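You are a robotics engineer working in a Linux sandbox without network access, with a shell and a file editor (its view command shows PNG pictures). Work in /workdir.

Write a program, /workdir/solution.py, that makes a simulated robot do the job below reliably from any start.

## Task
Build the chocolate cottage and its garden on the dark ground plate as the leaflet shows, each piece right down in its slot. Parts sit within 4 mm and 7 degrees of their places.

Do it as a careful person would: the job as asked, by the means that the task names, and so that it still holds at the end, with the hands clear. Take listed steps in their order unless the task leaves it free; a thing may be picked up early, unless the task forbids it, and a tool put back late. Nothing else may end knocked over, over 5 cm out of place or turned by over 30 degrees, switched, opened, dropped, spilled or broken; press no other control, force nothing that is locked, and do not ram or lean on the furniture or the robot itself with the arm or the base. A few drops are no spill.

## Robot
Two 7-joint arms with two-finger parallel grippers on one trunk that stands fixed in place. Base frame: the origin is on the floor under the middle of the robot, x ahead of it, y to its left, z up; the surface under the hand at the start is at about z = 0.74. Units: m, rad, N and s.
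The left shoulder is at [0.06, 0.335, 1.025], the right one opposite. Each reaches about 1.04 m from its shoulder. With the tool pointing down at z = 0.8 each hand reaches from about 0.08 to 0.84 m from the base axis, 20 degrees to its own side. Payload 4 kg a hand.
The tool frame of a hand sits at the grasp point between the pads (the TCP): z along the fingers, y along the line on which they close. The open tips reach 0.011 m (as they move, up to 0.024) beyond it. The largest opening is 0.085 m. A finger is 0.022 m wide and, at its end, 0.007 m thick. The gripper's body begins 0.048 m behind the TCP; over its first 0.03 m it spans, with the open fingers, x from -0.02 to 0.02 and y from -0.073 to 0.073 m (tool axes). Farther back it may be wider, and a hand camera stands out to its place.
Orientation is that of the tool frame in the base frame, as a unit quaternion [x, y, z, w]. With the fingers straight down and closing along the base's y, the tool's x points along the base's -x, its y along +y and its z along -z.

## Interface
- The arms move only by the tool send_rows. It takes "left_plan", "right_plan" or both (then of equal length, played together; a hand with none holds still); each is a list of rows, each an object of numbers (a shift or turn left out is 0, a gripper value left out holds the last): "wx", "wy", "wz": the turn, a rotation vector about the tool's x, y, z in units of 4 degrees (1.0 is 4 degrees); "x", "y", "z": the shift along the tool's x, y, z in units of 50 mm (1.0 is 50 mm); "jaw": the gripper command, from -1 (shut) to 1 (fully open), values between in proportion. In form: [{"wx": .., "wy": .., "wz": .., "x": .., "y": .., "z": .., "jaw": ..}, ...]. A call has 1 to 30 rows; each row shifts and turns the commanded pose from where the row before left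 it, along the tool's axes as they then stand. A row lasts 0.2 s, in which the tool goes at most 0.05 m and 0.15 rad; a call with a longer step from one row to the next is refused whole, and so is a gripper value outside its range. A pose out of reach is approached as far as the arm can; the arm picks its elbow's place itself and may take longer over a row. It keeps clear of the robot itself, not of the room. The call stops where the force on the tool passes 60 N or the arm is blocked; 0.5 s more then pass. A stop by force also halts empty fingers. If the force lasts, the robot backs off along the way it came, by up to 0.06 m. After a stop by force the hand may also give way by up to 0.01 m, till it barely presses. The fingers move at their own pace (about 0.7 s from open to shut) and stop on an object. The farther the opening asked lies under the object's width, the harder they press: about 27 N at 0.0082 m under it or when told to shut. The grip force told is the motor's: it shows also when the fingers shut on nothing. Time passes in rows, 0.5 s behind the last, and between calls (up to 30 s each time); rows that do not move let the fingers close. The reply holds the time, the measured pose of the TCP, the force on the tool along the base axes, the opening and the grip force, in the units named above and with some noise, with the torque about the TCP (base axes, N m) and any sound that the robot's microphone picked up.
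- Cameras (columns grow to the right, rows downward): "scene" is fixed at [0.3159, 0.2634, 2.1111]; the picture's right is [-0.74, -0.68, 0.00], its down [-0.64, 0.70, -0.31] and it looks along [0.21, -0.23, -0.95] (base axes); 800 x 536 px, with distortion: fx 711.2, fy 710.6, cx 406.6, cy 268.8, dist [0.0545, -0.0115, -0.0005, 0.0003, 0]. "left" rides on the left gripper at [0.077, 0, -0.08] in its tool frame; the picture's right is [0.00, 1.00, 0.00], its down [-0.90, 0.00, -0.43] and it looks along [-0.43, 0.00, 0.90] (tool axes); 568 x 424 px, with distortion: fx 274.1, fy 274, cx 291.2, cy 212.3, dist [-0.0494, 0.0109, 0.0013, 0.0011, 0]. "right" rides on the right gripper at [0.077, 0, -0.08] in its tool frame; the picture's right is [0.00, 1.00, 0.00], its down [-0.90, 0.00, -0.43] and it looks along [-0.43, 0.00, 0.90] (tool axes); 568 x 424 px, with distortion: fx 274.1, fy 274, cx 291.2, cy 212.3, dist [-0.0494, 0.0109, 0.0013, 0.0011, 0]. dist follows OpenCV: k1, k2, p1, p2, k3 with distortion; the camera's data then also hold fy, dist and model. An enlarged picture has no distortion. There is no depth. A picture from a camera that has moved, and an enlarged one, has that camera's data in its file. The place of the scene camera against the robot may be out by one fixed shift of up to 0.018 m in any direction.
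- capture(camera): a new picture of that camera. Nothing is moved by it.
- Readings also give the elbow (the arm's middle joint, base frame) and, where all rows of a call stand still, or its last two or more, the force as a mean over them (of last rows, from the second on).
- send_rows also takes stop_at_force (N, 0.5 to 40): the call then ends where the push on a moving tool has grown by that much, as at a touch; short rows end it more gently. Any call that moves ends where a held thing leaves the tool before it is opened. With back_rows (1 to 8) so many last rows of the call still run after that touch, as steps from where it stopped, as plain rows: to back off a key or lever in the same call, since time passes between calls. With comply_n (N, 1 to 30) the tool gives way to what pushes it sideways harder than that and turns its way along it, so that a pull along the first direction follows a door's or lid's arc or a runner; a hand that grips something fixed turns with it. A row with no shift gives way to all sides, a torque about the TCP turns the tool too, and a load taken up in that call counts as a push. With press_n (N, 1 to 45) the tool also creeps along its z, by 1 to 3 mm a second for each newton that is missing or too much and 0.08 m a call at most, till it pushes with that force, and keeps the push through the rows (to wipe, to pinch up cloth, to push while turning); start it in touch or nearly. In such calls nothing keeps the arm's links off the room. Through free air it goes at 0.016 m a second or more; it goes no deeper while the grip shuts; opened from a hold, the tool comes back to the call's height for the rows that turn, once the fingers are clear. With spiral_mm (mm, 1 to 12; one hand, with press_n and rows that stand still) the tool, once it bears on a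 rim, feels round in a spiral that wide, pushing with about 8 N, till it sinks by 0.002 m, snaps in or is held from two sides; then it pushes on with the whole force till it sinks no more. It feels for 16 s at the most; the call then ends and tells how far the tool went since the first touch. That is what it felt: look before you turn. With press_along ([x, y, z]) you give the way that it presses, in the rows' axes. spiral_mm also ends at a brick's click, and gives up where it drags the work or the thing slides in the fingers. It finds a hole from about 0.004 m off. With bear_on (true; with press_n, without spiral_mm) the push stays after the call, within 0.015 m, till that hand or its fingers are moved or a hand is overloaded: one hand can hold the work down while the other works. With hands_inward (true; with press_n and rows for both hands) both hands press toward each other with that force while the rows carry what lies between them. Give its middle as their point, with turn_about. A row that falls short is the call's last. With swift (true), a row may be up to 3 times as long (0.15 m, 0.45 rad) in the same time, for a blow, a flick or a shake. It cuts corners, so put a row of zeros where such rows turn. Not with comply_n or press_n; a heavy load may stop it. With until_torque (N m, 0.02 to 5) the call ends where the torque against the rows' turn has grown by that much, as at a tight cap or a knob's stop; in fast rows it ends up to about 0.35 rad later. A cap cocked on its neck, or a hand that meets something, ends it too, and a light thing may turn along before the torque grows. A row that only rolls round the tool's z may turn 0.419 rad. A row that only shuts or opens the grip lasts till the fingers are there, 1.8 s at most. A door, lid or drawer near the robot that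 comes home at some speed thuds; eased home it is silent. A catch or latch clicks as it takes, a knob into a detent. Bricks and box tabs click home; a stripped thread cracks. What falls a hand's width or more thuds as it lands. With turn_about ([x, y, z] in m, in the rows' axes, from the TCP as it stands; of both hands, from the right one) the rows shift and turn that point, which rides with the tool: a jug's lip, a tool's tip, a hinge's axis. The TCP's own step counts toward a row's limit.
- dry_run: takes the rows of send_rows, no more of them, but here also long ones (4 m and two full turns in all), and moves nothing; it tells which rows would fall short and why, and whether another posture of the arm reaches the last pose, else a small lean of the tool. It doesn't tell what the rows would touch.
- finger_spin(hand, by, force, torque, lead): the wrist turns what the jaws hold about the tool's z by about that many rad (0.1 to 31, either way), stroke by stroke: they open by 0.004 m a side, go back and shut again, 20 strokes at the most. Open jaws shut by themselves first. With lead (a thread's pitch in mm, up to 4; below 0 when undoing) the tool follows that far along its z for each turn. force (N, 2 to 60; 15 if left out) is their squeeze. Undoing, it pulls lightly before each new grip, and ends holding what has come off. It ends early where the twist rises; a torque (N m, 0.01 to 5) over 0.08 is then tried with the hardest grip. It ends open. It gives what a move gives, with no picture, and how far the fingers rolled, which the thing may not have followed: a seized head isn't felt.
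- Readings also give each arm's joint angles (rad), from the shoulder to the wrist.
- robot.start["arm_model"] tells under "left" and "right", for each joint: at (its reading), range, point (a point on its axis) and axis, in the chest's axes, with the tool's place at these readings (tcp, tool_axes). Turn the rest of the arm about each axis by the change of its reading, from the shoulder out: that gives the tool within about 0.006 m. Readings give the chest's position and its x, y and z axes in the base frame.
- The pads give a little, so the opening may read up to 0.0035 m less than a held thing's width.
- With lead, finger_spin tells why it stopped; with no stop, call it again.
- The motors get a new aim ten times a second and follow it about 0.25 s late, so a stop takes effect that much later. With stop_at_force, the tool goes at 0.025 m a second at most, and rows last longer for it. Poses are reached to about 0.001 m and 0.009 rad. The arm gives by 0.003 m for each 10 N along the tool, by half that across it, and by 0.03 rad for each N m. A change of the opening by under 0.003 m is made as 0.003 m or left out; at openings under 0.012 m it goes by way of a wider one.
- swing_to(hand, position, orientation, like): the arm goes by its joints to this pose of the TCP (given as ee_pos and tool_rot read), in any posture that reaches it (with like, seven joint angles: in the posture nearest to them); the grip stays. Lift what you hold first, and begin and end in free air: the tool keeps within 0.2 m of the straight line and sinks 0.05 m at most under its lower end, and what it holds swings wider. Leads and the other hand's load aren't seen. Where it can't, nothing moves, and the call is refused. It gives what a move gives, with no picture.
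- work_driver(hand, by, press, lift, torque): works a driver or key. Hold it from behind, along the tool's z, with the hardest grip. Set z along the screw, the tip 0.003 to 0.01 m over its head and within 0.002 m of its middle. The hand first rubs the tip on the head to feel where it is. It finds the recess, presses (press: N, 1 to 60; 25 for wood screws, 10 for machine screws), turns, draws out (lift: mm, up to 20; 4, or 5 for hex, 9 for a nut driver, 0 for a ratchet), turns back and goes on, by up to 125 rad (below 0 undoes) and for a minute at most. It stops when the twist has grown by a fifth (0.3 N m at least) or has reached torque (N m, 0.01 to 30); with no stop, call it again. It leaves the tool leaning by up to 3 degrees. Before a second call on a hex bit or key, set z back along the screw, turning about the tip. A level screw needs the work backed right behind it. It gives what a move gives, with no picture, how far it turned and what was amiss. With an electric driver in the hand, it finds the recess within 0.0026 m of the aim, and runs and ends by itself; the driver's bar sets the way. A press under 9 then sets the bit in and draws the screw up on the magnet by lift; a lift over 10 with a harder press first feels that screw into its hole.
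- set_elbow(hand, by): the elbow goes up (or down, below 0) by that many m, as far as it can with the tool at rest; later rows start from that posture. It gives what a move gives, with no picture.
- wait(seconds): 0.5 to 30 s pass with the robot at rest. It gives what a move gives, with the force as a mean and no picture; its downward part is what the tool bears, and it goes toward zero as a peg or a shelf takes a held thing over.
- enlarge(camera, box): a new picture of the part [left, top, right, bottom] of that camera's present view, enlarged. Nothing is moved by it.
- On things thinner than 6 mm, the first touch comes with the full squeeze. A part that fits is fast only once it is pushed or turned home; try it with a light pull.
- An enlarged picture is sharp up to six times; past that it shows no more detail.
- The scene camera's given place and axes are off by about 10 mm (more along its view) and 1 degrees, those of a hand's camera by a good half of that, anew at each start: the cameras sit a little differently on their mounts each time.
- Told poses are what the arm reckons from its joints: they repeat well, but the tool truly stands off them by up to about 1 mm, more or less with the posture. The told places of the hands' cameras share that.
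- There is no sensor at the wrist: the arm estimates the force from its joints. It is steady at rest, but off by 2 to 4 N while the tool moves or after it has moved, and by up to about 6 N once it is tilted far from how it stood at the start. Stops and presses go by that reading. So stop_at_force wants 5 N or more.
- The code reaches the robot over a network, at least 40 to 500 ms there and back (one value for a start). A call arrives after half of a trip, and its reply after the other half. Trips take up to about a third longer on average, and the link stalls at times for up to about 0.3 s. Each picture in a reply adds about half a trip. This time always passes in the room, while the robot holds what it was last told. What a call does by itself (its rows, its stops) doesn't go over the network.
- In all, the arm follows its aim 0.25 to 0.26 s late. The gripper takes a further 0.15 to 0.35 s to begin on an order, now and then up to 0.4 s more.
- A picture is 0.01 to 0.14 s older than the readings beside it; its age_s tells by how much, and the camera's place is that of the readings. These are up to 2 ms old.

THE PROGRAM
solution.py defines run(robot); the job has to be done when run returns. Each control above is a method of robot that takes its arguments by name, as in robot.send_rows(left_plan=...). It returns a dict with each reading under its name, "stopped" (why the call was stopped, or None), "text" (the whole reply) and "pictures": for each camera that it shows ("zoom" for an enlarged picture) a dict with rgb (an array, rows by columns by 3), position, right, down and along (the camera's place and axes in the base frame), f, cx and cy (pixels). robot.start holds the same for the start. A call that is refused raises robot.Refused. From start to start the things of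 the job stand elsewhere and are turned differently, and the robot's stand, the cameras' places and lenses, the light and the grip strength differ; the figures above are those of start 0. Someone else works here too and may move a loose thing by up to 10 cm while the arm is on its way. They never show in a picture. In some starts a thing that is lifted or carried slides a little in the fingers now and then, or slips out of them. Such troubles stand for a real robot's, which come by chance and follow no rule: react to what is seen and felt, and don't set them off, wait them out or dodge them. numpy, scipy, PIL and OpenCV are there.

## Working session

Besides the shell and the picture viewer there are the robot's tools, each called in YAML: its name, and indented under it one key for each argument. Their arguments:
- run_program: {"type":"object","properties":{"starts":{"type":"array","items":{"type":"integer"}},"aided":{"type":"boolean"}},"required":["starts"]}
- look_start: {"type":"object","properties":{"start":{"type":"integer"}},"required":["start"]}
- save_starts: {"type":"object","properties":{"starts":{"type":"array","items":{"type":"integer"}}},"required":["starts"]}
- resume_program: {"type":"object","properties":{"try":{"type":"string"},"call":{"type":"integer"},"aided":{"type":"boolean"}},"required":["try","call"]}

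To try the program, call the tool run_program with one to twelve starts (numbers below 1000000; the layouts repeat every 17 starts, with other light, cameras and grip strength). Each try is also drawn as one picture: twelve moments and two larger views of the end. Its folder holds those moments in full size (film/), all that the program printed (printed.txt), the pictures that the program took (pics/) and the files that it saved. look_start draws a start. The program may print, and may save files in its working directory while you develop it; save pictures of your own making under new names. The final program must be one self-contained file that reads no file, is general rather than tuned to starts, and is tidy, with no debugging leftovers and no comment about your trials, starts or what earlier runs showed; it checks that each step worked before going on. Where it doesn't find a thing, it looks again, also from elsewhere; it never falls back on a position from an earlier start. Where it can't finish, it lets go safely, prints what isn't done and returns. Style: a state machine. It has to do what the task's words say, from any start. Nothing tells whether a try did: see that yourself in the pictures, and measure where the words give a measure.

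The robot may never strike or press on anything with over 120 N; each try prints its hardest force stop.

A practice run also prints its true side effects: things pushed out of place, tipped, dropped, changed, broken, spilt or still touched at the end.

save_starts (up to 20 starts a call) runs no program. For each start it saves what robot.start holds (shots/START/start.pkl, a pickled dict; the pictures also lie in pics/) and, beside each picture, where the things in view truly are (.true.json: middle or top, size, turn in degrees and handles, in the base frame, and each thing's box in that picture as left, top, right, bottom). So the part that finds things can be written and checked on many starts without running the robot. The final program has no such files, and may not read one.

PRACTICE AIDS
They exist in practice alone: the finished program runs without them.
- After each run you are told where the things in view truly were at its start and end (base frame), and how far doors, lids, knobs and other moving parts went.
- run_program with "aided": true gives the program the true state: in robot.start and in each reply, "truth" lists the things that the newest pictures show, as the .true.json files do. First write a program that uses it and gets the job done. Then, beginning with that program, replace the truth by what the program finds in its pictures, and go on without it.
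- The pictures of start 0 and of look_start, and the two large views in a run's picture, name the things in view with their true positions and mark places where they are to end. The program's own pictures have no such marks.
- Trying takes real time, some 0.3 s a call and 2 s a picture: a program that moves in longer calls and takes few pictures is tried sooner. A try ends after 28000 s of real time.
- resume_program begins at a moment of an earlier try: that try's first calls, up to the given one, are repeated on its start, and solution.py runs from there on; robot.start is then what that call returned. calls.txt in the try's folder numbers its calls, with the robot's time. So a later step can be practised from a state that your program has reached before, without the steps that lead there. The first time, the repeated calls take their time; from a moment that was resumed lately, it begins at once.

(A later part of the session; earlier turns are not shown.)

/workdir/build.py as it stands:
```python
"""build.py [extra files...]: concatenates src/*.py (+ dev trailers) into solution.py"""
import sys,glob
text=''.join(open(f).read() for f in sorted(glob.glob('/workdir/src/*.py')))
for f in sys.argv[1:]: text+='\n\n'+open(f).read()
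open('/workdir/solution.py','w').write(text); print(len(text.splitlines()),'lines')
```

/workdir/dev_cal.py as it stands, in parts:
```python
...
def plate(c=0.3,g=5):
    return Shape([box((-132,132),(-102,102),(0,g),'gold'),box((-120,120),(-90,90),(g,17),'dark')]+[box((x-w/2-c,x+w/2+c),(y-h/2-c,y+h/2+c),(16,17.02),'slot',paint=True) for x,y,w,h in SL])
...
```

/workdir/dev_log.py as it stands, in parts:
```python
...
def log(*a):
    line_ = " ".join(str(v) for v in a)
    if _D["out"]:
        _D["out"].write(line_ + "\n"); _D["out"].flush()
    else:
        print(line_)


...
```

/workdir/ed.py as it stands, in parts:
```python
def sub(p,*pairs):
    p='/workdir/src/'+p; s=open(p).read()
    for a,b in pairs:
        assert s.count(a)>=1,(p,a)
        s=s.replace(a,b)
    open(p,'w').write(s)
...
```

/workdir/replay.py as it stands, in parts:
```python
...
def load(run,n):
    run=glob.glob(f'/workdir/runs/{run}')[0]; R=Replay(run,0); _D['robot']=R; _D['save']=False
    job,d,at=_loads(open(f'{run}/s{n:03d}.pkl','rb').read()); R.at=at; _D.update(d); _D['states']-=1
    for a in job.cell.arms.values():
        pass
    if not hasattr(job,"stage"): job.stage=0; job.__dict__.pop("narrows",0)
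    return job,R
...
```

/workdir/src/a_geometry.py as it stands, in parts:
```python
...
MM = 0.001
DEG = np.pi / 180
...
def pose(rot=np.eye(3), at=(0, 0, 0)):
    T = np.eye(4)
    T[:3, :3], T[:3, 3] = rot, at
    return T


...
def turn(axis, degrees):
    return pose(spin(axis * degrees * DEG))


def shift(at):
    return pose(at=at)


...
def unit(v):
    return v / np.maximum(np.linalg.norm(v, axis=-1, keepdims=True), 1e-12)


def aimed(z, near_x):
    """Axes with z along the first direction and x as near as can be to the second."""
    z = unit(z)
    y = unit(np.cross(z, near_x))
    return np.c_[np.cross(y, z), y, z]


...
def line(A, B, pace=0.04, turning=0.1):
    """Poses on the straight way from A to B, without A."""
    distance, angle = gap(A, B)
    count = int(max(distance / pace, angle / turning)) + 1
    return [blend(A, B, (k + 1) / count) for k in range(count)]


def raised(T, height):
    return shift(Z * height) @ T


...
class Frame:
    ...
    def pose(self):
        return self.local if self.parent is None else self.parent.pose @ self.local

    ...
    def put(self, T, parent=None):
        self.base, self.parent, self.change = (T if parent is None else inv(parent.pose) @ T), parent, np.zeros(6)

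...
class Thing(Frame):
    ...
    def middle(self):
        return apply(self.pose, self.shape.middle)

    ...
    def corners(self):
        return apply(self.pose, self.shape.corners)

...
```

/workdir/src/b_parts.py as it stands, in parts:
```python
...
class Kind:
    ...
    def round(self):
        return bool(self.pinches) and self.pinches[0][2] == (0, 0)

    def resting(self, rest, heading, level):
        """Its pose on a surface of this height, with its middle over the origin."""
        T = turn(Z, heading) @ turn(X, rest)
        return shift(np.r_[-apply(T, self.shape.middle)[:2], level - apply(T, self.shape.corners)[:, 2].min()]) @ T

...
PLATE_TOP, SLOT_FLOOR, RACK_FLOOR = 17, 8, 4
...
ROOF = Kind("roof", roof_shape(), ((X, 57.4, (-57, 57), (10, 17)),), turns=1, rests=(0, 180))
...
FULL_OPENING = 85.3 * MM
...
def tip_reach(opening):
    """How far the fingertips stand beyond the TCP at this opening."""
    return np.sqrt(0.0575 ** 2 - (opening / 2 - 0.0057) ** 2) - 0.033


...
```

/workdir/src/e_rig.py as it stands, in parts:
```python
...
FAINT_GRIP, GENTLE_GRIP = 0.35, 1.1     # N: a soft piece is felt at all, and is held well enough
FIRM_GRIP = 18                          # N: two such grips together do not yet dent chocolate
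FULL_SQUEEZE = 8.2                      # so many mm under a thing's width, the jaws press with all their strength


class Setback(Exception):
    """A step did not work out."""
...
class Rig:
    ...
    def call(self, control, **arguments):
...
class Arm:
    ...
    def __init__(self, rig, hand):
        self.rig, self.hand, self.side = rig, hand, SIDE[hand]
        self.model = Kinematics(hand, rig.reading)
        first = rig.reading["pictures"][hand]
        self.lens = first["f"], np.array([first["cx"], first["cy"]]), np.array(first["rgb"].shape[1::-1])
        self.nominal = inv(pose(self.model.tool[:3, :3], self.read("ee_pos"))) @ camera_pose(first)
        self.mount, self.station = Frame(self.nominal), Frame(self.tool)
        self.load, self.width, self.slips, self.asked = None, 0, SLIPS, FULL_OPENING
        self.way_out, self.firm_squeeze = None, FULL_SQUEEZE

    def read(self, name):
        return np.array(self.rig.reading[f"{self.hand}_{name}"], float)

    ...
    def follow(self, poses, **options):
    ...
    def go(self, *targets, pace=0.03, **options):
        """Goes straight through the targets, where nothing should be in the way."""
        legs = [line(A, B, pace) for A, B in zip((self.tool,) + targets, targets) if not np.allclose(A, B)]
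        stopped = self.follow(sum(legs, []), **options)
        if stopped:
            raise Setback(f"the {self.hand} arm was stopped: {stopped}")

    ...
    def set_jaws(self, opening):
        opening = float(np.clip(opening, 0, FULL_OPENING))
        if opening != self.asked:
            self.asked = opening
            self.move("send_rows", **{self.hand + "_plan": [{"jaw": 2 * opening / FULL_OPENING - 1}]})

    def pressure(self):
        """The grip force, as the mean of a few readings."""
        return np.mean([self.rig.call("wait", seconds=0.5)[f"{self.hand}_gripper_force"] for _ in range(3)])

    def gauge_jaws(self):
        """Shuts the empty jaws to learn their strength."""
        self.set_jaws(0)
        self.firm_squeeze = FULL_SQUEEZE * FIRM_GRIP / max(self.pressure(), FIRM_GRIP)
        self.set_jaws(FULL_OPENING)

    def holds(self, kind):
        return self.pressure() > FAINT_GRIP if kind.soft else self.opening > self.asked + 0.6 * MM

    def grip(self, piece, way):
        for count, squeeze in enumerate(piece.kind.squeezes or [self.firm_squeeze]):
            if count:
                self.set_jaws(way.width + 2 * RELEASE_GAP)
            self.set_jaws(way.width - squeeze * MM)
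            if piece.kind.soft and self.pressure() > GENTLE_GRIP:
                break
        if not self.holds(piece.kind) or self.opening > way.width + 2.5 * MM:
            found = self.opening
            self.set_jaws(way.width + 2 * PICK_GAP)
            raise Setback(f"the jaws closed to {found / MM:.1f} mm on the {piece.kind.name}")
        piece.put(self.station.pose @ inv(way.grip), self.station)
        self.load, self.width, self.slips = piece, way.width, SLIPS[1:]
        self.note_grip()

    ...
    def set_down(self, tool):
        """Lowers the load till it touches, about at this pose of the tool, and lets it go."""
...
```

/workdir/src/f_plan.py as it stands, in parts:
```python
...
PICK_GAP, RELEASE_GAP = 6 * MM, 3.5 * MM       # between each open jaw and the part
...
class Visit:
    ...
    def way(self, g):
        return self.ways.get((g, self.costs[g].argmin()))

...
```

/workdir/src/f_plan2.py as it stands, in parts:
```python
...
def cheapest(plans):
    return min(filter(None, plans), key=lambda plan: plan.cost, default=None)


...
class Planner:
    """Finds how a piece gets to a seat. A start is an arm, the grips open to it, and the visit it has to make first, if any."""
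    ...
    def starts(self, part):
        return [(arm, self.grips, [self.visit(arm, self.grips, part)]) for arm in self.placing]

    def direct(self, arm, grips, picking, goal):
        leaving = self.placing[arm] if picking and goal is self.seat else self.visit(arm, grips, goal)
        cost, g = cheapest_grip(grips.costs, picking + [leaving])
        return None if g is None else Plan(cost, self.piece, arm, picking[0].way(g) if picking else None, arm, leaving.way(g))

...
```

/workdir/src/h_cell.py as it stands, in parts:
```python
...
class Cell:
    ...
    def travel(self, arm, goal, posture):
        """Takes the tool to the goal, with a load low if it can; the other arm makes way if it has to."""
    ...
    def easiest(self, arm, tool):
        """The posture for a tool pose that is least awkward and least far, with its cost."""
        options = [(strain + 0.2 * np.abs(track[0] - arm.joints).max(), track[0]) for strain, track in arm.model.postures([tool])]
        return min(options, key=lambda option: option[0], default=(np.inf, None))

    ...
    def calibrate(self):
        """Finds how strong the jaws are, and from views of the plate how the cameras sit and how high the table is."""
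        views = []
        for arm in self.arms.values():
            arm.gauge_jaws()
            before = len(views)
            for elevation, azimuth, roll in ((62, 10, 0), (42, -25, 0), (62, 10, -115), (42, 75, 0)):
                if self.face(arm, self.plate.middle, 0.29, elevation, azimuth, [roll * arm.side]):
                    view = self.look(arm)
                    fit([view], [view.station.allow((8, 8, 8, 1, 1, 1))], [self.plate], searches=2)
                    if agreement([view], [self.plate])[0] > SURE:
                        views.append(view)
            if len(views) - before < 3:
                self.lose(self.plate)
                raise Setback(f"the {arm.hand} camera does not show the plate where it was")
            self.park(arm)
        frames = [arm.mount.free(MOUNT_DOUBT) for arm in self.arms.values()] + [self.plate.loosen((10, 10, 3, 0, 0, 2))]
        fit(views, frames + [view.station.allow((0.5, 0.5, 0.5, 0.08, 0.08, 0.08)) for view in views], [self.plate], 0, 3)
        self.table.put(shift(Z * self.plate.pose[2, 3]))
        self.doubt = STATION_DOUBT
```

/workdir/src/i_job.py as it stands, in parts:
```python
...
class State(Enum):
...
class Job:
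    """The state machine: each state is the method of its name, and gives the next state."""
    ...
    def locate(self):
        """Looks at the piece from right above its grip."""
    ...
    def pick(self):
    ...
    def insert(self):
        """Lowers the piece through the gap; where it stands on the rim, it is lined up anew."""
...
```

```bash
cd /workdir; cat src/g_route.py
```

```text
# ---------------------------------------------------------------- ways through the air

CARRY_ROOM = 0.025      # between a carried piece, however it may come to hang, and what lies under it


class Relief:
    """For each square centimetre of the bench, how high things stand near it and how much harm a fall there may do."""

    def __init__(self, things, plate, level):
        self.level, size = level, np.add(self.cells(BENCH[1]), 1)
        heights, crowd = np.full(size, level), np.zeros(size)
        for thing in things:
            points = apply(thing.pose, thing.shape.skin)
            np.maximum.at(heights, self.cells(points), points[:, 2])
            np.maximum.at(crowd, self.cells(points), bool(thing.kind.pinches) * (1 if thing.parent is plate else 0.3))
        front = min(thing.corners[:, 0].min() for thing in things if not thing.kind.pinches)
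        ahead = BENCH[0, 0] + 0.01 * np.arange(size[0])[:, None]
        self.heights = maximum_filter(heights, 5)
        self.harms = gaussian_filter(maximum_filter(crowd, 5), 3) + 10 * np.maximum(ahead - 0.76, 0)
        self.harms += np.interp(ahead - front, (-0.12, -0.02, 0.03, 0.08, 0.13), (5, 3, 1, 0.25, 0))

    @staticmethod
    def cells(points):
        return tuple(np.rint((np.clip(points[..., k], *BENCH[:, k]) - BENCH[0, k]) / 0.01).astype(int) for k in (0, 1))

    def room(self, clouds):
        """How far each cloud of points stays above the things."""
        return (clouds[..., 2] - self.heights[self.cells(clouds)]).min(-1)

    def harm(self, points):
        return self.harms[self.cells(points)]


class Router:
    """Ways for one arm that keep clear of the things and the other arm; swings keep above a floor as well."""

    LEDGES = ((0, 0), (0, 0.05), (0.05, 0.05), (0.02, 0.13), (0.11, 0.11))      # higher, and nearer to the shoulder

    def __init__(self, arm, other, things, floor):
        self.model, self.outline, self.envelope, self.floor = arm.model, arm.outline, arm.envelope, floor
        self.other = other.body
        self.things = things + self.other

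    def line_is_clear(self, A, B):
        room = clearance(self.outline, [A] + line(A, B, 0.015, 0.08), self.things, 12 * MM)
        return room.min() > min(room[0], room[-1], 11 * MM) - MM

    def arms_are_apart(self, postures, tools, least=0.02):
        return (distances(self.model.bones(postures), self.other, 0.08).min() > 0.07
                and clearance(self.outline, tools, self.other, 0.03).min() > least)

    def is_high(self, cloud):
        return cloud[..., 2].min() > self.floor - 0.008

    def swing_is_clear(self, a, b):
        postures = np.linspace(a, b, 3 + int(np.abs(b - a).max() / 0.07))
        tools = self.model.forward(postures)[0]
        places, cloud = tools[:, :3, 3], swept(self.envelope, tools)
        sinks = min(places[0, 2], places[-1, 2]) - places[:, 2].min()
        strays = cdist(places, np.linspace(places[0], places[-1], 20)).min(1).max()
        bulges = cloud[..., 0].max() - max(cloud[[0, -1], :, 0].max(), 0.8)
        return (sinks < 0.04 and strays < 0.17 and bulges < 0.025 and self.is_high(cloud)
                and cloud[..., 0].min() > 0.17 and self.arms_are_apart(postures, tools))

    def ledges(self, tool, posture):
        """Poses, with postures, in a straight line from this one, at which a swing may begin or end."""
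        lack = max(self.floor - apply(tool, self.envelope)[:, 2].min(), 0)
        homeward, found = unit((self.model.shoulder - tool[:3, 3]) * (1, 1, 0)), []
        for higher, nearer in self.LEDGES:
            ledge = shift(Z * (lack + higher) + homeward * nearer) @ tool
            if not lack + higher + nearer:
                found.append((tool, posture))
            elif self.model.spare_reach(ledge) > 0.012 and self.line_is_clear(tool, ledge):
                found += [(ledge, q) for q in self.model.solve(ledge, posture)]
        return found

    def swings(self, postures, halvings):
        """The postures by which the arm swings through these, where need be with a stop halfway; or None."""
        stops = []
        for a, b in zip(postures, postures[1:]):
            part = [b] if self.swing_is_clear(a, b) else None
            if halvings and not part:
                tools = self.model.forward([a, (a + b) / 2, b])[0]
                half = pose(tools[1, :3, :3], tools[::2, :3, 3].mean(0))
                half = raised(half, max(self.floor + 0.02 - apply(half, self.envelope)[:, 2].min(), 0))
                for q in self.model.solve(half, (a + b) / 2):
                    part = self.swings([a, q, b], halvings - 1) if np.isfinite(self.model.strain(q)[0]) else None
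            if not part:
                return None
            stops += part
        return stops

    def route(self, tool, posture, goal, last, detour=False):
        """Legs of (pose, posture to swing to or None for a straight line); None where there is no way."""
        if np.abs(last - posture).max() < 0.35 and self.line_is_clear(tool, goal):
            return [(goal, None)]
        pairs = sorted(product(self.ledges(tool, posture), self.ledges(goal, last)),
                       key=lambda pair: gap(tool, pair[0][0])[0] + gap(goal, pair[1][0])[0])
        for by_rest, halvings in [(False, 0), (False, 2), (True, 2)][2 * detour:]:
            for (out, a), (back, b) in pairs:
                stops = self.swings([a] + [self.model.rest((a[6] + b[6]) / 2)] * by_rest + [b], halvings)
                if stops:
                    swings = [(self.model.forward(q)[0][0], q) for q in stops[:-1]] + [(back, b)]
                    return [(out, None)] * (out is not tool) + swings + [(goal, None)] * (back is not goal)
        return None


class Carrier(Router):
    """Ways in short swings that keep a load low, and over places where a fall would do little harm."""

    def __init__(self, arm, other, things, floor, relief):
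        super().__init__(arm, other, things, floor)
        self.relief, self.middle = relief, apply(arm.load.local, arm.load.shape.middle)

    def is_high(self, cloud):
        return self.relief.room(cloud).min() > CARRY_ROOM - 0.012

    def route(self, tool, posture, goal, last, detour=False):
        """The way ends above the goal where the load could touch something there, were it to slide."""
        start, end = apply(np.array([tool, goal]), self.middle)
        count = 1 + detour + round(max(np.linalg.norm(end - start) / 0.13, np.abs(last - posture).max()))
        share = np.linspace(0, 1, 4 * count + 1)[:, None]
        seeds = posture + (last - posture) * share
        turned = self.model.forward(seeds)[0]
        bends = product(np.arange(-0.12, 0.13, 0.04), np.arange(-0.12, 0.13, 0.04), [0]) if count > 1 else [(0, 0, 0)]
        tracks = [start + (end - start) * share + 4 * share * (1 - share) * bend for bend in bends]
        tracks.sort(key=lambda track: self.relief.harm(track).mean() + 2 * np.linalg.norm(np.diff(track, axis=0), axis=1).sum())
        for track, extra in product(tracks[:20], (0, 0.04)):
            tools = turned.copy()
            tools[:, :3, 3] += track - apply(turned, self.middle)
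            needed = tools[:, 2, 3] + CARRY_ROOM - self.relief.room(swept(self.envelope, tools))
            stops = tools[::4].copy()
            stops[:, 2, 3] = maximum_filter(needed, 9)[::4] + extra
            stops[[0, -1], 2, 3] = np.maximum(stops[[0, -1], 2, 3], tools[[0, -1], 2, 3])
            postures = self.model.solve(stops, seeds[::4])
            if (len(postures) == len(stops) and np.isfinite(self.model.strain(postures[1:])).all()
                    and all(self.swing_is_clear(*ends) for ends in zip(postures, postures[1:]))):
                arrival = raised(goal, max(needed[-1] - goal[2, 3], 0))
                return ([(stops[0], None)] * bool(stops[0, 2, 3] > tool[2, 3] + 4 * MM) + list(zip(stops[1:], postures[1:]))
                        + [(arrival, None)] * bool(stops[-1, 2, 3] > arrival[2, 3] + MM))
        return None


def lookout(arm, focus, distance, elevation, azimuth, roll=0):
    """The tool pose from which the camera looks at the focus; the azimuth counts from the robot to the arm's side."""
    toward = turn(Z, -arm.side * azimuth) @ turn(Y, elevation) @ shift(-distance * X) @ pose(np.c_[Y, Z, X])
    return shift(focus) @ toward @ turn(Z, roll) @ inv(arm.mount.local)
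```

```bash
cd /workdir; grep -n "squeez" old/src_018/*.py | head -20; ls runs | tail -30; grep -h "jaw" runs/020_start3[3-6]/log.txt | awk '$NF!="" {print}' | grep -v "open 8[45]" | head -60
```

```text
old/src_018/b_parts.py:97:    squeezes: tuple = (9,)          # how many mm under its width the jaws are sent; a soft thing is felt for in steps
old/src_018/b_parts.py:103:        return len(self.squeezes) > 1
old/src_018/e_rig.py:162:        for count, squeeze in enumerate(piece.kind.squeezes):
old/src_018/e_rig.py:165:            self.set_jaws(way.width - squeeze * MM)
015_start3
016_start0
016_start2
016_start3
016_start5
016_start6
016_start7
016_start8
016_start9
017_start10
017_start11
017_start12
017_start13
018_start25
018_start26
018_start27
018_start28
018_start29
018_start30
018_start31
018_start32
019_start28
020_start33
020_start34
020_start35
020_start36
020_start37
020_start38
020_start39
020_start40
   4 send_ l n1 jaw [624.6  60.1 978.7] F [ 0.  1. -1.] open 0.0 20.3 t 6  
   19 send_ r n1 jaw [ 549.8 -277.7  979.7] F [-1. -0.  0.] open 0.0 21.9 t 41  
   51 send_ l n1 jaw [698.3 377.6 996.2] F [ 1.  1. -0.] open 20.0 0.1 t 133  
   56 send_ l n1 jaw [702.7 345.8 833.7] F [0. 1. 0.] open 7.9 26.4 t 144  
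   66 send_ r n1 jaw [664.7 -70.5 935.5] F [-2. -1.  1.] open 20.3 0.0 t 160  
   71 send_ r n1 jaw [664.  -21.6 884.2] F [ 0. -2.  0.] open 7.9 26.9 t 167  
   72 send_ l n1 jaw [665.7  22.3 905.1] F [-1.  2. -1.] open 20.0 0.1 t 169  
   88 send_ r n1 jaw [760.4 -79.1 815.4] F [-2. -0.  0.] open 14.8 0.1 t 196  
   102 send_ l n1 jaw [742.5 341.6 776.6] F [ 2. -2.  2.] open 74.9 25.6 t 230  
   124 send_ l n1 jaw [664.3 -30.  780. ] F [0. 0. 2.] open 83.2 0.0 t 274  
   127 send_ l n1 jaw [646.3 -26.6 897.2] F [ 2. -1.  2.] open 83.2 0.0 t 279  
   133 send_ l n1 jaw [602.2 342.2 934.8] F [ 0.  0. -0.] open 20.0 0.1 t 297  
   138 send_ l n1 jaw [605.5 320.  812.5] F [ 0.  1. -0.] open 7.9 26.6 t 306  
   179 send_ l n1 jaw [715.  -72.6 814.6] F [1. 0. 3.] open 14.8 0.0 t 361  
   188 send_ l n1 jaw [651.6 348.7 924.3] F [-0.  0. -0.] open 19.6 0.0 t 380  
   193 send_ l n1 jaw [653.9 337.  809. ] F [ 2. -1.  0.] open 7.9 26.8 t 389  
   244 send_ l n1 jaw [716.1  -4.3 811.7] F [1. 0. 2.] open 14.8 0.0 t 465  
   252 send_ l n1 jaw [722.4 216.3 952.5] F [ 1. -1.  3.] open 31.1 0.1 t 482  
   257 send_ l n1 jaw [743.4 219.3 841.6] F [2. 0. 3.] open 19.6 26.4 t 491  
   281 send_ l n1 jaw [ 712.5 -111.2  843.5] F [1. 0. 2.] open 26.8 0.1 t 542  
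   290 send_ l n1 jaw [599.4 196.  896.2] F [ 1. -1.  2.] open 37.6 0.0 t 559  
   297 send_ l n1 jaw [610.9 199.5 783.9] F [1. 1. 2.] open 25.6 26.2 t 570  
   313 send_ l n1 jaw [652.6 -27.3 786.7] F [ 1. -0.  1.] open 32.4 0.0 t 599  
   322 send_ r n1 jaw [ 740.3 -390.3  935.1] F [-2.  0.  0.] open 69.1 0.0 t 615  
   329 send_ r n1 jaw [ 751.3 -391.7  767.2] F [-1. -0.  0.] open 57.2 25.8 t 629  
   336 send_ r n4 jaw [ 713.9 -169.1  942.7] F [-2. -1.  0.] open 65.5 0.2 t 644  heard: thud 
   383 send_ r n1 jaw [ 723.8 -247.9  945.6] F [-0.  1.  0.] open 69.1 0.1 t 827  
   388 send_ r n1 jaw [ 728.6 -257.8  772.4] F [0. 0. 0.] open 57.2 25.6 t 838  
   400 send_ l n1 jaw [617.5 195.2 874.9] F [-0.  2.  0.] open 69.1 0.0 t 869  
   404 send_ l n1 jaw [637.4 127.5 873.6] F [1. 3. 2.] open 56.9 25.8 t 877  
   405 send_ r n1 jaw [604.  111.  874.5] F [-2. -1.  2.] open 69.1 0.1 t 878  
   427 send_ l n1 jaw [694.5 -70.8 839.9] F [ 1. -1.  5.] open 64.4 0.1 t 926  
   447 send_ r n1 jaw [ 803.  -317.1  875. ] F [0. 1. 0.] open 69.1 0.0 t 971  
   453 send_ r n1 jaw [ 820.2 -330.7  766.8] F [0. 0. 0.] open 57.2 25.5 t 981  
   455 send_ r n4 jaw [ 820.9 -331.6  806.8] F [-0.  1. -0.] open 65.5 0.1 t 984  
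   479 send_ r n1 jaw [ 796.9 -321.4  876.7] F [-1.  2.  0.] open 69.1 0.1 t 1064  
   486 send_ r n1 jaw [ 814.2 -335.5  767.2] F [-0.  0. -0.] open 57.2 25.6 t 1075  
   498 send_ r n1 jaw [561.1  83.6 768.8] F [-2. -0.  0.] open 69.7 0.1 t 1098  
   507 send_ l n1 jaw [559.7 102.9 884.9] F [1. 2. 0.] open 69.1 0.1 t 1119  
   512 send_ l n1 jaw [560.7  90.8 771.4] F [-1. -0.  1.] open 57.2 26.0 t 1128  
   531 send_ l n1 jaw [725.7  -2.5 840.8] F [-0.  1.  0.] open 64.4 0.1 t 1164  
   541 send_ l n1 jaw [916.4 247.5 869.4] F [2. 0. 4.] open 28.8 0.0 t 1186  
   547 send_ l n1 jaw [950.2 245.1 768. ] F [ 2. -0.  3.] open 18.0 0.0 t 1195  
   551 send_ l n1 jaw [950.2 245.1 768.1] F [ 2. -0.  4.] open 23.9 0.0 t 1200  
   552 send_ l n1 jaw [950.2 245.  768.1] F [ 2. -0.  3.] open 17.6 1.6 t 1202  
   564 send_ l n4 jaw [701.6 157.7 899.3] F [ 2. -0.  2.] open 25.6 0.1 t 1223  heard: thud 
   624 send_ l n1 jaw [685.5 217.6 897.7] F [ 2. -1.  3.] open 28.8 0.0 t 1469  
   629 send_ l n1 jaw [709.2 215.6 788.9] F [ 1. -0.  2.] open 18.0 0.0 t 1477  
   633 send_ l n1 jaw [709.2 215.6 788.9] F [ 1. -0.  2.] open 23.9 0.1 t 1482  
   634 send_ l n1 jaw [709.2 215.6 788.9] F [ 1. -0.  2.] open 17.6 1.6 t 1483  
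   651 send_ r n1 jaw [594.  -11.8 897.9] F [-4. -1.  1.] open 29.2 0.1 t 1520  
   656 send_ r n1 jaw [615.3  53.3 885. ] F [-4. -2.  0.] open 18.0 1.2 t 1528  
   660 send_ r n1 jaw [615.3  53.3 885. ] F [-4. -2.  0.] open 24.8 0.1 t 1533  
   661 send_ r n1 jaw [615.4  53.3 885. ] F [-3. -2.  0.] open 17.6 1.7 t 1534  
   668 send_ l n1 jaw [624.2 106.4 898.6] F [1. 2. 1.] open 29.5 0.0 t 1543  
   690 send_ r n1 jaw [ 722.1 -115.2  883. ] F [-2.  2.  0.] open 24.5 0.1 t 1591  
   699 send_ r n1 jaw [ 720.9 -501.9  881.6] F [-0.  1. -0.] open 22.9 0.1 t 1612  
   706 send_ r n1 jaw [ 729.6 -498.9  767.2] F [-1.  1. -0.] open 10.1 0.7 t 1622  
   714 send_ r n4 jaw [ 729.7 -498.4  808. ] F [-2. -0. -0.] open 18.7 0.2 t 1633  
   743 send_ r n1 jaw [ 719.7 -503.5  882.7] F [-1.  0.  1.] open 22.3 0.1 t 1710  
```

```bash
cd /workdir; cat ed.py; cp -r src old/src_020; cat > /tmp/e1.py <<'EOF'
import sys; sys.path.insert(0,'/workdir')
from ed import *
sub('e_rig.py',
('''FIRM_GRIP = 18                          # N: two such grips together do not yet dent chocolate
FULL_SQUEEZE = 8.2                      # so many mm under a thing's width, the jaws press with all their strength
''','''FIRM_GRIP, GRIP_PLAY = 17, 4            # N: two such grips together do not yet dent chocolate
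'''),
("self.way_out, self.firm_squeeze = None, FULL_SQUEEZE","self.way_out, self.squeeze = None, 4 * MM"),
('''    def gauge_jaws(self):
        """Shuts the empty jaws to learn their strength."""
        self.set_jaws(0)
        self.firm_squeeze = FULL_SQUEEZE * FIRM_GRIP / max(self.pressure(), FIRM_GRIP)
        self.set_jaws(FULL_OPENING)

''',''),
('''    def grip(self, piece, way):
        for count, squeeze in enumerate(piece.kind.squeezes or [self.firm_squeeze]):
            if count:
                self.set_jaws(way.width + 2 * RELEASE_GAP)
            self.set_jaws(way.width - squeeze * MM)
            if piece.kind.soft and self.pressure() > GENTLE_GRIP:
                break
''','''    def pinch(self, kind, width):
        """Shuts the jaws on a piece, anew till the force suits it."""
        for count in range(len(kind.squeezes) or 3):
            if count:
                self.set_jaws(width + 2 * RELEASE_GAP)
            self.set_jaws(width - (kind.squeezes[count] * MM if kind.soft else self.squeeze))
            force = self.pressure()
            if force > GENTLE_GRIP if kind.soft else abs(force - FIRM_GRIP) < GRIP_PLAY or not self.holds(kind):
                return
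            if not kind.soft:
                self.squeeze = float(np.clip(self.squeeze * FIRM_GRIP / max(force, 1), 2.5 * MM, 9 * MM))

    def grip(self, piece, way):
        self.pinch(piece.kind, way.width)
'''))
sub('h_cell.py',('''"""Finds how strong the jaws are, and from views of the plate how the cameras sit and how high the table is."""''','''"""Finds from views of the plate how the cameras sit and how high the table is."""'''),("            arm.gauge_jaws()\n",""))
EOF
python3 /tmp/e1.py
python3 - <<'EOF'
import pickle,glob,re
# grips: asked vs force from calls.txt
import os
print(os.listdir('/workdir/runs/020_start33')[:12])
print(open('/workdir/runs/020_start33/calls.txt').read()[:1500])
EOF
```

```text
def sub(p,*pairs):
    p='/workdir/src/'+p; s=open(p).read()
    for a,b in pairs:
        assert s.count(a)>=1,(p,a)
        s=s.replace(a,b)
    open(p,'w').write(s)
def between(p,a,b,new):
    p='/workdir/src/'+p; s=open(p).read(); i=s.index(a); j=s.index(b,i) if b else len(s); open(p,'w').write(s[:i]+new+s[j:])
['s127.pkl', 's099.pkl', 's092.pkl', 's169.pkl', 's157.pkl', 's167.pkl', 's108.pkl', 's119.pkl', 's139.pkl', 's008.pkl', 's019.pkl', 's111.pkl']
1 2.7 s swing_to
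2 2.9 s capture
3 3.5 s enlarge
4 6.2 s send_rows
5 7.4 s wait
6 8.7 s wait
7 9.9 s wait
8 11.7 s send_rows
9 14.3 s swing_to
10 14.5 s capture
11 19.0 s swing_to
12 19.3 s capture
13 26.2 s swing_to
14 26.5 s capture
15 28.2 s send_rows
16 34.6 s swing_to
17 34.8 s capture
18 38.9 s swing_to
19 40.9 s send_rows
20 42.1 s wait
21 43.5 s wait
22 44.8 s wait
23 46.6 s send_rows
24 49.4 s swing_to
25 49.6 s capture
26 54.1 s swing_to
27 54.3 s capture
28 60.7 s swing_to
29 61.0 s capture
30 62.7 s send_rows
31 64.1 s send_rows
32 70.3 s swing_to
33 70.6 s capture
34 74.4 s swing_to
35 87.2 s swing_to
36 87.5 s capture
37 88.1 s enlarge
38 90.0 s enlarge
39 91.0 s enlarge
40 92.1 s enlarge
41 92.6 s enlarge
42 104.9 s swing_to
43 105.2 s capture
44 105.7 s enlarge
45 107.0 s enlarge
46 107.9 s enlarge
47 108.9 s enlarge
48 125.1 s send_rows
49 130.0 s swing_to
50 130.2 s enlarge
51 132.6 s send_rows
52 133.8 s send_rows
53 139.2 s send_rows
54 139.4 s enlarge
55 142.4 s send_rows
56 143.8 s send_rows
57 145.4 s send_rows
58 146.9 s send_rows
59 148.8 s swing_to
60 150.5 s swing_to
61 151.8 s swing_to
62 153.1 s swing_to
63 157.0 s swing_to
64 157.2 s enlarge
65 157.6 s enlarge
66 159.7 s send_rows
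67 160.7 s send_rows
68 163.8 s send_rows
69 164.8 s send_rows
70 165.8 s send_rows
71 167.4 s send_rows
72 168.8 s send_rows
73 171.9 s send_rows
74 173.4 s swing_to
75 175.0 s swing_to
76 177.0 s send_rows
77 182.6 s swing_to
78 184.6 s send_rows
79 184.8 s capture
80
```

```bash
cd /workdir; cat replay.py; cat /tmp/t22.py; cat dev_drop2.py; cat tl.py
```

```text
"""replay.py RUN STATE [count]: re-runs states offline on the recorded replies; overlays go to v/o*.png"""
import sys,glob,pickle,os
sys.path.insert(0,'/workdir')
exec(''.join(open(f).read() for f in sorted(glob.glob('/workdir/src/*.py')))+open('/workdir/dev_log.py').read())
from mont import mont
def overlay(view,traced,gain=1.5):
    im=np.clip(view.rgb*gain,0,255).astype(np.uint8)[...,::-1].copy()
    tr=Trace(view,traced)
    if len(tr.points):
        s,o=tr.scan(5); ok=(s*(np.abs(o)<(1.2+0.35*tr.per_mm)[:,None])).max(1)>np.where(tr.plain,0.3,0.15)
        for p,k,m in zip(tr.pixels,ok,tr.plain): cv2.circle(im,tuple(np.rint(p*8).astype(int)),8,((0,255,0) if k else (0,0,255)) if m else (255,200,0),-1,cv2.LINE_AA,3)
    return im
class Replay:
    class Refused(Exception): pass
    def __init__(self,run,at):
        self.replies=pickle.load(open(run+'/replies.pkl','rb')); self.at=at
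        self.files=[f for f in sorted(glob.glob(run+'/pics/*.png'),key=lambda f:int(os.path.basename(f).split('_')[0])) if not os.path.basename(f).startswith('000')]
    def picture(self,p):
        p=dict(p); p['rgb']=cv2.imread(self.files[p['index']])[...,::-1].copy(); return p
    def __getattr__(self,control):
        def f(**a):
            pic=control in('capture','enlarge')
            while (self.replies[self.at][0] in('capture','enlarge'))!=pic:
                if not pic: return self.last()
                self.at+=1
            c,r=self.replies[self.at]; self.at+=1
            if isinstance(r,str): raise self.Refused(r)
            r=dict(r); ps=[self.picture(p) for p in r['pictures'].values()]
            r['pictures']={n:p for p in ps for n in('zoom','left','right')} if False else ({('zoom' if control=='enlarge' else a['camera']):ps[0]} if ps else {})
            return r
        return f
    def last(self):
        return [r for c,r in self.replies[:self.at] if not isinstance(r,str) and 'left_ee_pos' in r][-1]
def load(run,n):
    run=glob.glob(f'/workdir/runs/{run}')[0]; R=Replay(run,0); _D['robot']=R; _D['save']=False
    job,d,at=_loads(open(f'{run}/s{n:03d}.pkl','rb').read()); R.at=at; _D.update(d); _D['states']-=1
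    for a in job.cell.arms.values():
        pass
    if not hasattr(job,"stage"): job.stage=0; job.__dict__.pop("narrows",0)
    return job,R
IMS=[]
def hook(views,traced,r):
    for v in views: IMS.append((overlay(v,traced),f'{traced[0].kind.name[:12]} {r[0]:.2f}'))
if __name__=='__main__':
    job,R=load(sys.argv[1],int(sys.argv[2])); _D['hook']=hook
    try:
        for _ in range(int(sys.argv[3]) if len(sys.argv)>3 else 1): job.state=getattr(job,job.state.name.lower())()
    except (Setback,IndexError) as e: print('ENDED',repr(e))
    for f in glob.glob('/workdir/v/o*.png'): os.remove(f)
    for k in range(0,len(IMS),4): mont([i for i,_ in IMS[k:k+4]],2,f'/workdir/v/o{k//4}.png',1,[l for _,l in IMS[k:k+4]])
    print(len(IMS),'overlays')
import sys; A=sys.argv[1:]; sys.argv=['x']
exec(open('/workdir/replay.py').read().split("if __name__")[0])
job,R=load(A[0],int(A[1]))
_lp=likely_poses; ims=[]
def likely_poses(views,kind,low,high):
    r=_lp(views,kind,low,high)
    print('box',low*1000,high*1000)
    for s,T in r[:6]: print('   %.3f'%s,apply(T,kind.shape.middle)*1000,'tilt',np.degrees(np.arccos(T[2,2])).round())
    for v in views:
        im=np.clip(v.rgb*1.3,0,255).astype(np.uint8)[...,::-1].copy()
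        for k,(s,T) in enumerate(r[:3]):
            for p in v.project(apply(T,kind.shape.corners))[0]:
                if abs(p).max()<3000: cv2.circle(im,tuple(p.astype(int)),2,[(0,255,0),(0,255,255),(255,0,255)][k],-1)
        ims.append(im)
    return r
_D['quiet']=True
try: job.state=getattr(job,job.state.name.lower())()
except (Setback,IndexError) as e: print('ENDED',repr(e))
mont(ims[:int(A[2]) if len(A)>2 else 9],3,'/workdir/v/m.png',0.8)
"""dev_drop2.py seed part parts [cases]: plans for the simulated drops"""
import sys; B=sys.argv[1:]
exec(open('/workdir/dev_drop.py').read().split("if __name__=='__main__':\n    rng")[0])
cases=pickle.load(open(f'/tmp/drops{B[0]}.pkl','rb'))
only=list(map(int,B[3:]))
for n,(s,k,where,T,E) in enumerate(cases):
    if n%int(B[2])!=int(B[1]) or only and n not in only: continue
    job,piece=state_at(s,k); cell=job.cell; piece.put(piece.kind.levelled(E)); cell.strays.add(piece); t=time.process_time(); out=[]
    at=piece.middle*1000-(0,0,740)
    if at[2]<-10: print(n,'floor'); continue
    for _ in range(4):
        try: job.choose()
        except Setback: out.append('NONE'); break
        p=job.plan; out.append(f"{p.cost:.1f} {p.picker.hand[0]} {d(p.pick)} {p.placer.hand[0]} {d(p.place)}{' RELAY' if p.relayed else ''}")
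        if not p.relayed: break
        piece.put(p.place.part)
    print(n,s,job.step.name,at,'tilt %.0f'%np.degrees(np.arccos(E[2,2])),' | '.join(out),'cpu %.0f'%(time.process_time()-t),flush=True)
"""tl.py RUN namepart...: true poses over time, in the plate's frame (changes over 1.5 mm / 2 deg)"""
import sys,pickle,re,numpy as np
run=sys.argv[1]; reps=pickle.load(open(f'/workdir/runs/{run}/replies.pkl','rb')); last={}; P=None; tt=0
states=[(int(m[2]),int(m[1])) for l in open(f'/workdir/runs/{run}/log.txt') for m in [re.match(r'== (\d+) .* call (\d+)',l)] if m]
k=0
for c,r in reps:
    if isinstance(r,str): continue
    k+=1; tt=r.get('time_s',tt)
    for t in r.get('truth') or []:
        if 'plate' in t['name']: P=t
    for t in r.get('truth') or []:
        if P and any(n in t['name'] for n in sys.argv[2:]):
            a=np.radians(P['yaw']); d=(np.array(t['centre'])-P['centre'])*1000; p=np.array([d[0]*np.cos(a)+d[1]*np.sin(a),-d[0]*np.sin(a)+d[1]*np.cos(a),t['centre'][2]*1000-740])
            if np.abs(p[:2]).max()>170: continue
            old=last.setdefault(t['name'],[]); v=np.r_[p,t['tilt']*0.75]
            if not any(np.abs(v-o).max()<1.6 for o in old[-3:]):
                old.append(v); print(f"s{max(s for c_,s in states if c_<k)} c{k} {t['name'][-9:]} {p.round().astype(int)} yaw {(t['yaw']-P['yaw'])%360:.0f} tilt {t['tilt']}",end=' | ')
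print()
```

```bash
cd /workdir; cat > /tmp/exp1.py <<'EOF'
def _truth(arm, piece):
    r = arm.rig.call("capture", camera=arm.hand)
    ts = [t for t in r.get("truth", []) if np.linalg.norm(np.array(t["centre"]) - piece.middle) < 0.06 and piece.kind.name.split()[-1] in t["name"]]
    for t in ts: log("    TRUE", t["name"], np.array(t["centre"]) * 1000, t["yaw"], t["tilt"])
    return ts[0] if ts else None
def _drag(job, piece, tilt, way, force, mode):
    cell = job.cell; arm = cell.arms["left" if piece.middle[1] > 0 else "right"]
    top = np.r_[piece.middle[:2], piece.corners[:, 2].max() - 0.5 * MM]
    out = unit((top - arm.model.shoulder) * (1, 1, 0))
    z = -Z * np.cos(tilt * DEG) + out * np.sin(tilt * DEG)
    tool = pose(aimed(z, out), top) @ shift(-tip_reach(0) * Z)
    above = raised(tool, 0.06)
    arm.set_jaws(0)
    cell.travel(arm, above, cell.easiest(arm, above)[1])
    before = _truth(arm, piece)
    arm.go(raised(tool, 0.008), pace=5 * MM)
    arm.follow(line(arm.tool, raised(tool, -0.004), 1 * MM), stop_at_force=5)
    log("    touch dz", (arm.tool[2, 3] - tool[2, 3]) / MM, arm.read("force"))
    if mode == "press":
        down = (arm.tool[:3, :3].T @ -Z).tolist()
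        arm.follow(line(arm.tool, shift(way) @ arm.tool, 3 * MM), press_n=force, press_along=down)
    else:
        arm.follow(line(arm.tool, shift(way) @ arm.tool, 3 * MM))
    log("    after dz", (arm.tool[2, 3] - tool[2, 3]) / MM, arm.read("force"), arm.rig.reading["text"][:0])
    arm.go(raised(arm.tool, 0.06), pace=5 * MM)
    after = _truth(arm, piece)
    if before and after:
        d = np.array(after["centre"]) - before["centre"]
        log("  DRAG", piece.kind.name, "tilt", tilt, mode, force, "asked", way * 1000, "went", d * 1000, "turn", after["yaw"] - before["yaw"])
        print("DRAG", piece.kind.name, "tilt", tilt, mode, force, "asked", way * 1000, "went", d * 1000, "turn", round(after["yaw"] - before["yaw"], 1))
        piece.put(shift(d) @ shift(piece.middle) @ turn(Z, after["yaw"] - before["yaw"]) @ shift(-piece.middle) @ piece.pose)
def _exp(self):
    cell = self.cell
    roof = min((t for t in cell.things if t.kind is ROOF), key=lambda t: t.middle[0])
    for tilt, way, force, mode in [(0, X * 0.02, 5, "press"), (0, -X * 0.02, 5, "plain"), (30, X * 0.02, 5, "press"), (30, -X * 0.02, 8, "press"), (30, Y * 0.015, 4, "press"), (45, -Y * 0.015, 6, "press")]:
        try: _drag(self, roof, tilt, way, force, mode)
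        except Setback as e: log("EXP", e); print(e)
    # onto the plate
    arm = cell.arms["left" if roof.middle[1] > 0 else "right"]; arm.set_jaws(FULL_OPENING)
    for heading in range(0, 360, 30):
        goal = cell.plate.pose @ shift((-0.03, -0.02, 0)) @ ROOF.resting(0, heading, PLATE_TOP * MM)
        P = Planner(cell, roof, cell.plate.pose @ self.steps[6].seat, 1.2 * MM)
        plan = cheapest(P.direct(*s, goal) for s in P.starts(roof.pose))
        if plan: break
    plan.relayed = True; self.plan = plan
    self.locate(); self.pick(); self.set_down()
    for tilt, way, force, mode in [(0, -X * 0.03, 5, "press"), (30, Y * 0.03, 6, "press"), (30, -Y * 0.03, 5, "plain"), (20, -X * 0.12, 5, "press")]:
        try: _drag(self, roof, tilt, way, force, mode)
        except Setback as e: log("EXP", e); print(e)
    return State.DONE
Job.choose = _exp
EOF
python3 build.py dev_log.py /tmp/exp1.py
```

```text
2720 lines
```

run_program:
  starts: [2]
  aided: true

```text
start 2: the program ran to its end; ended at 123 s after 50 calls; force stops 0; side effects: none; picture: runs/021_start2/film.png
truly, at the start (base frame, m): chocolate ground plate middle [0.699, -0.049, 0.748], turned -85.0 degrees; chocolate gable middle [0.697, 0.32, 0.792], turned -81.0 degrees; chocolate gable middle [0.647, 0.311, 0.792], turned -81.0 degrees; chocolate side wall middle [0.598, 0.303, 0.775], turned -81.0 degrees; chocolate side wall middle [0.549, 0.295, 0.775], turned -81.0 degrees; pink chocolate door middle [0.568, 0.177, 0.77], turned -81.0 degrees; chocolate chimney middle [0.701, 0.199, 0.799], turned -81.0 degrees; toadstool stalk middle [0.632, 0.187, 0.76], turned -81.0 degrees; lower tree half middle [0.656, -0.302, 0.787], turned -96.0 degrees; upper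 tree half middle [0.646, -0.392, 0.794], turned -96.0 degrees; chocolate fence middle [0.606, -0.297, 0.762], turned -96.0 degrees; chocolate fence middle [0.597, -0.386, 0.762], turned -96.0 degrees; chocolate fence middle [0.557, -0.291, 0.762], turned -96.0 degrees; chocolate roof middle [0.777, -0.248, 0.749], turned -102.0 degrees; chocolate roof middle [0.891, -0.366, 0.749], turned -114.0 degrees; wafer roll middle [0.695, -0.487, 0.745], turned -55.0 degrees
truly, at the end (base frame, m): chocolate ground plate middle [0.699, -0.049, 0.748], turned -85.0 degrees; chocolate gable middle [0.697, 0.32, 0.792], turned -81.0 degrees; chocolate gable middle [0.647, 0.311, 0.792], turned -81.0 degrees; chocolate side wall middle [0.598, 0.303, 0.775], turned -81.0 degrees; chocolate side wall middle [0.549, 0.295, 0.775], turned -81.0 degrees; pink chocolate door middle [0.568, 0.177, 0.77], turned -81.0 degrees; chocolate chimney middle [0.701, 0.199, 0.799], turned -81.0 degrees; toadstool stalk middle [0.632, 0.187, 0.76], turned -81.0 degrees; lower tree half middle [0.656, -0.302, 0.787], turned -96.0 degrees; upper tree half middle [0.646, -0.392, 0.794], turned -96.0 degrees; chocolate fence middle [0.606, -0.297, 0.762], turned -96.0 degrees; chocolate fence middle [0.597, -0.386, 0.762], turned -96.0 degrees; chocolate fence middle [0.557, -0.291, 0.762], turned -96.0 degrees; chocolate roof middle [0.786, -0.248, 0.749], turned -101.0 degrees; chocolate roof middle [0.891, -0.366, 0.749], turned -114.0 degrees; wafer roll middle [0.695, -0.487, 0.745], turned -55.0 degrees
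DRAG roof tilt 0 press 5 asked [20.  0.  0.] went [9. 0. 0.] turn 1.0
^^^^^^^^^^^^^^^^^^^
  File "solution.py", line 1892, in travel
    if self.reach(arm, goal, posture, low=low) or self.park(other) and self.reach(arm, goal, posture, low=low):
       ~~~~~~~~~~^^^^^^^^^^^^^^^^^^^^^^^^^^^^^
  File "solution.py", line 1867, in reach
    if hems_in or not self.router(arm).arms_are_apart(posture, [goal], apart):
                      ~~~~~~~~~~~~~~~~~~~~~~~~~~~~~~~^^^^^^^^^^^^^^^^^^^^^^^^
  File "solution.py", line 1698, in arms_are_apart
    return (distances(self.model.bones(postures), self.other, 0.08).min() > 0.07
                      ~~~~~~~~~~~~~~~~^^^^^^^^^^
  File "solution.py", line 654, in bones
    joints = self.forward(q)[1][:, [1, 3, 5]]
             ~~~~~~~~~~~~^^^
  File "solution.py", line 590, in forward
    q = np.atleast_2d(q) - self.at
        ~~~~~~~~~~~~~~~~~^~~~~~~~~
TypeError: unsupported operand type(s) for -: 'NoneType' and 'float'

END t 122.6 calls 50 pics 25 cpu 11
```

```bash
cd /workdir; tail -42 runs/021_start2/log.txt | head -24
```

```text
   42 send_ r n3  [ 559.1 -358.4 1040.4] F [-2.  2. -1.] open 0.0 15.7 t 103  
   43 swing r n0  [ 726.7 -253.   954.5] F [-1.  2.  0.] open 0.0 16.1 t 109  dq 0.04
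   44 send_ r n5  [ 776.  -248.3  841.4] F [ 0.  2. -0.] open 0.0 16.3 t 111  
    TRUE chocolate roof [ 777. -248.  749.] -102.0 0
   46 send_ r n11  [ 777.  -246.6  789.1] F [-0.  2.  0.] open 0.0 15.9 t 114  
   47 send_ r n12  [ 776.1 -247.4  781.5] F [-1.  3.  1.] open 0.0 16.6 t 118 STOP stopped in row 12 (right hand): the force on the tool changed by as much as was asked; the commanded pose now lies on the row's line, as far along as  
    touch dz 0.0037148286872179526 [-1.   2.9  1.1]
   48 send_ r n7  [ 790.2 -247.   781.7] F [-1.  3.  4.] open 0.0 10.0 t 120  
    after dz 0.20371482868719593 [-1.3  3.3  4. ] 
   49 send_ r n13  [ 788.1 -246.7  809.3] F [-1.  2. -1.] open 0.0 16.4 t 123  
    TRUE chocolate roof [ 786. -248.  749.] -101.0 0
  DRAG roof tilt 0 press 5 asked [20.  0.  0.] went [9. 0. 0.] turn 1.0
Traceback (most recent call last):
  File "solution.py", line 2664, in run
    job.run()
    ~~~~~~~^^
  File "solution.py", line 2203, in run
    self.state = getattr(self, self.state.name.lower())()
                 ~~~~~~~~~~~~~~~~~~~~~~~~~~~~~~~~~~~~~~^^
  File "solution.py", line 2705, in _exp
    try: _drag(self, roof, tilt, way, force, mode)
         ~~~~~^^^^^^^^^^^^^^^^^^^^^^^^^^^^^^^^^^^^
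  File "solution.py", line 2683, in _drag
    cell.travel(arm, above, cell.easiest(arm, above)[1])
```

```bash
cd /workdir; python3 - <<'EOF'
import json,glob
for s in range(17):
    seen={}
    for f in glob.glob(f'/workdir/shots/{s}/pics/*scene*.true.json'):
        d=json.load(open(f)); d=d if isinstance(d,list) else d.get('things',d)
        print(s,[(np:=None) or [round(v,2) for v in t['centre'][:2]] for t in d if 'roof' in t['name']])
EOF
python3 - <<'EOF'
s=open('/tmp/exp1.py').read()
s=s.replace('''    cell.travel(arm, above, cell.easiest(arm, above)[1])
''','''    q = cell.easiest(arm, above)[1]
    if q is None: raise Setback("no posture")
    cell.travel(arm, above, q)
''')
s=s.replace('''arm.follow(line(arm.tool, shift(way) @ arm.tool, 3 * MM), press_n=force, press_along=down)''','''p0 = arm.tool; arm.follow(line(arm.tool, shift(way) @ arm.tool, 3 * MM) + [shift(way) @ arm.tool] * 2, press_n=force, press_along=down); log(arm.rig.reading["text"][:300]); print("  tool went", (arm.tool - p0)[:3, 3] * 1000, arm.read("force"))''')
s=s.replace("[(0, X * 0.02, 5, \"press\"), (0, -X * 0.02, 5, \"plain\"),","[(0, -X * 0.03, 5, \"press\"), (0, X * 0.02, 8, \"press\"), (10, -X * 0.02, 5, \"plain\"),")
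open('/tmp/exp1.py','w').write(s)
EOF
python3 build.py dev_log.py /tmp/exp1.py
```

```text
0 [[0.79, -0.27], [0.83, -0.38]]
1 [[0.83, -0.28], [0.87, -0.38]]
2 [[0.78, -0.25], [0.89, -0.37]]
3 [[0.78, -0.28], [0.79, -0.38]]
4 [[0.77, -0.23], [0.79, -0.37]]
5 [[0.78, -0.28], [0.78, -0.39]]
6 [[0.78, -0.26], [0.85, -0.38]]
7 [[0.79, -0.28], [0.81, -0.38]]
8 [[0.76, -0.29], [0.77, -0.38]]
9 [[0.78, -0.27], [0.85, -0.36]]
10 [[0.78, -0.28], [0.79, -0.37]]
11 [[0.8, -0.28], [0.79, -0.39]]
12 [[0.82, -0.24], [0.79, -0.34]]
13 [[0.79, -0.26], [0.86, -0.38]]
14 [[0.79, -0.28], [0.78, -0.39]]
15 [[0.78, -0.27], [0.8, -0.39]]
16 [[0.83, -0.27], [0.76, -0.39]]
2722 lines
```

```bash
cd /workdir; python3 - <<'EOF'
s=open('/tmp/exp1.py').read()
a=s.index("    for tilt, way, force, mode in [(0, -X * 0.03"); b=s.index("    # onto the plate")
s=s[:a]+s[b:]
s=s.replace('[(0, -X * 0.03, 5, "press"), (30, Y * 0.03, 6, "press"), (30, -Y * 0.03, 5, "plain"), (20, -X * 0.12, 5, "press")]',
 '[(0, X * 0.03, 5, "press"), (0, -X * 0.03, 8, "press"), (30, Y * 0.03, 6, "press"), (30, -Y * 0.03, 5, "plain"), (40, X * 0.03, 6, "press"), (40, -X * 0.03, 6, "press"), (20, -X * 0.15, 6, "press"), (10, X * 0.02, 6, "press"), (10, -Y * 0.03, 6, "press")]')
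open('/tmp/exp1.py','w').write(s)
EOF
python3 build.py dev_log.py /tmp/exp1.py
```

```text
2719 lines
```

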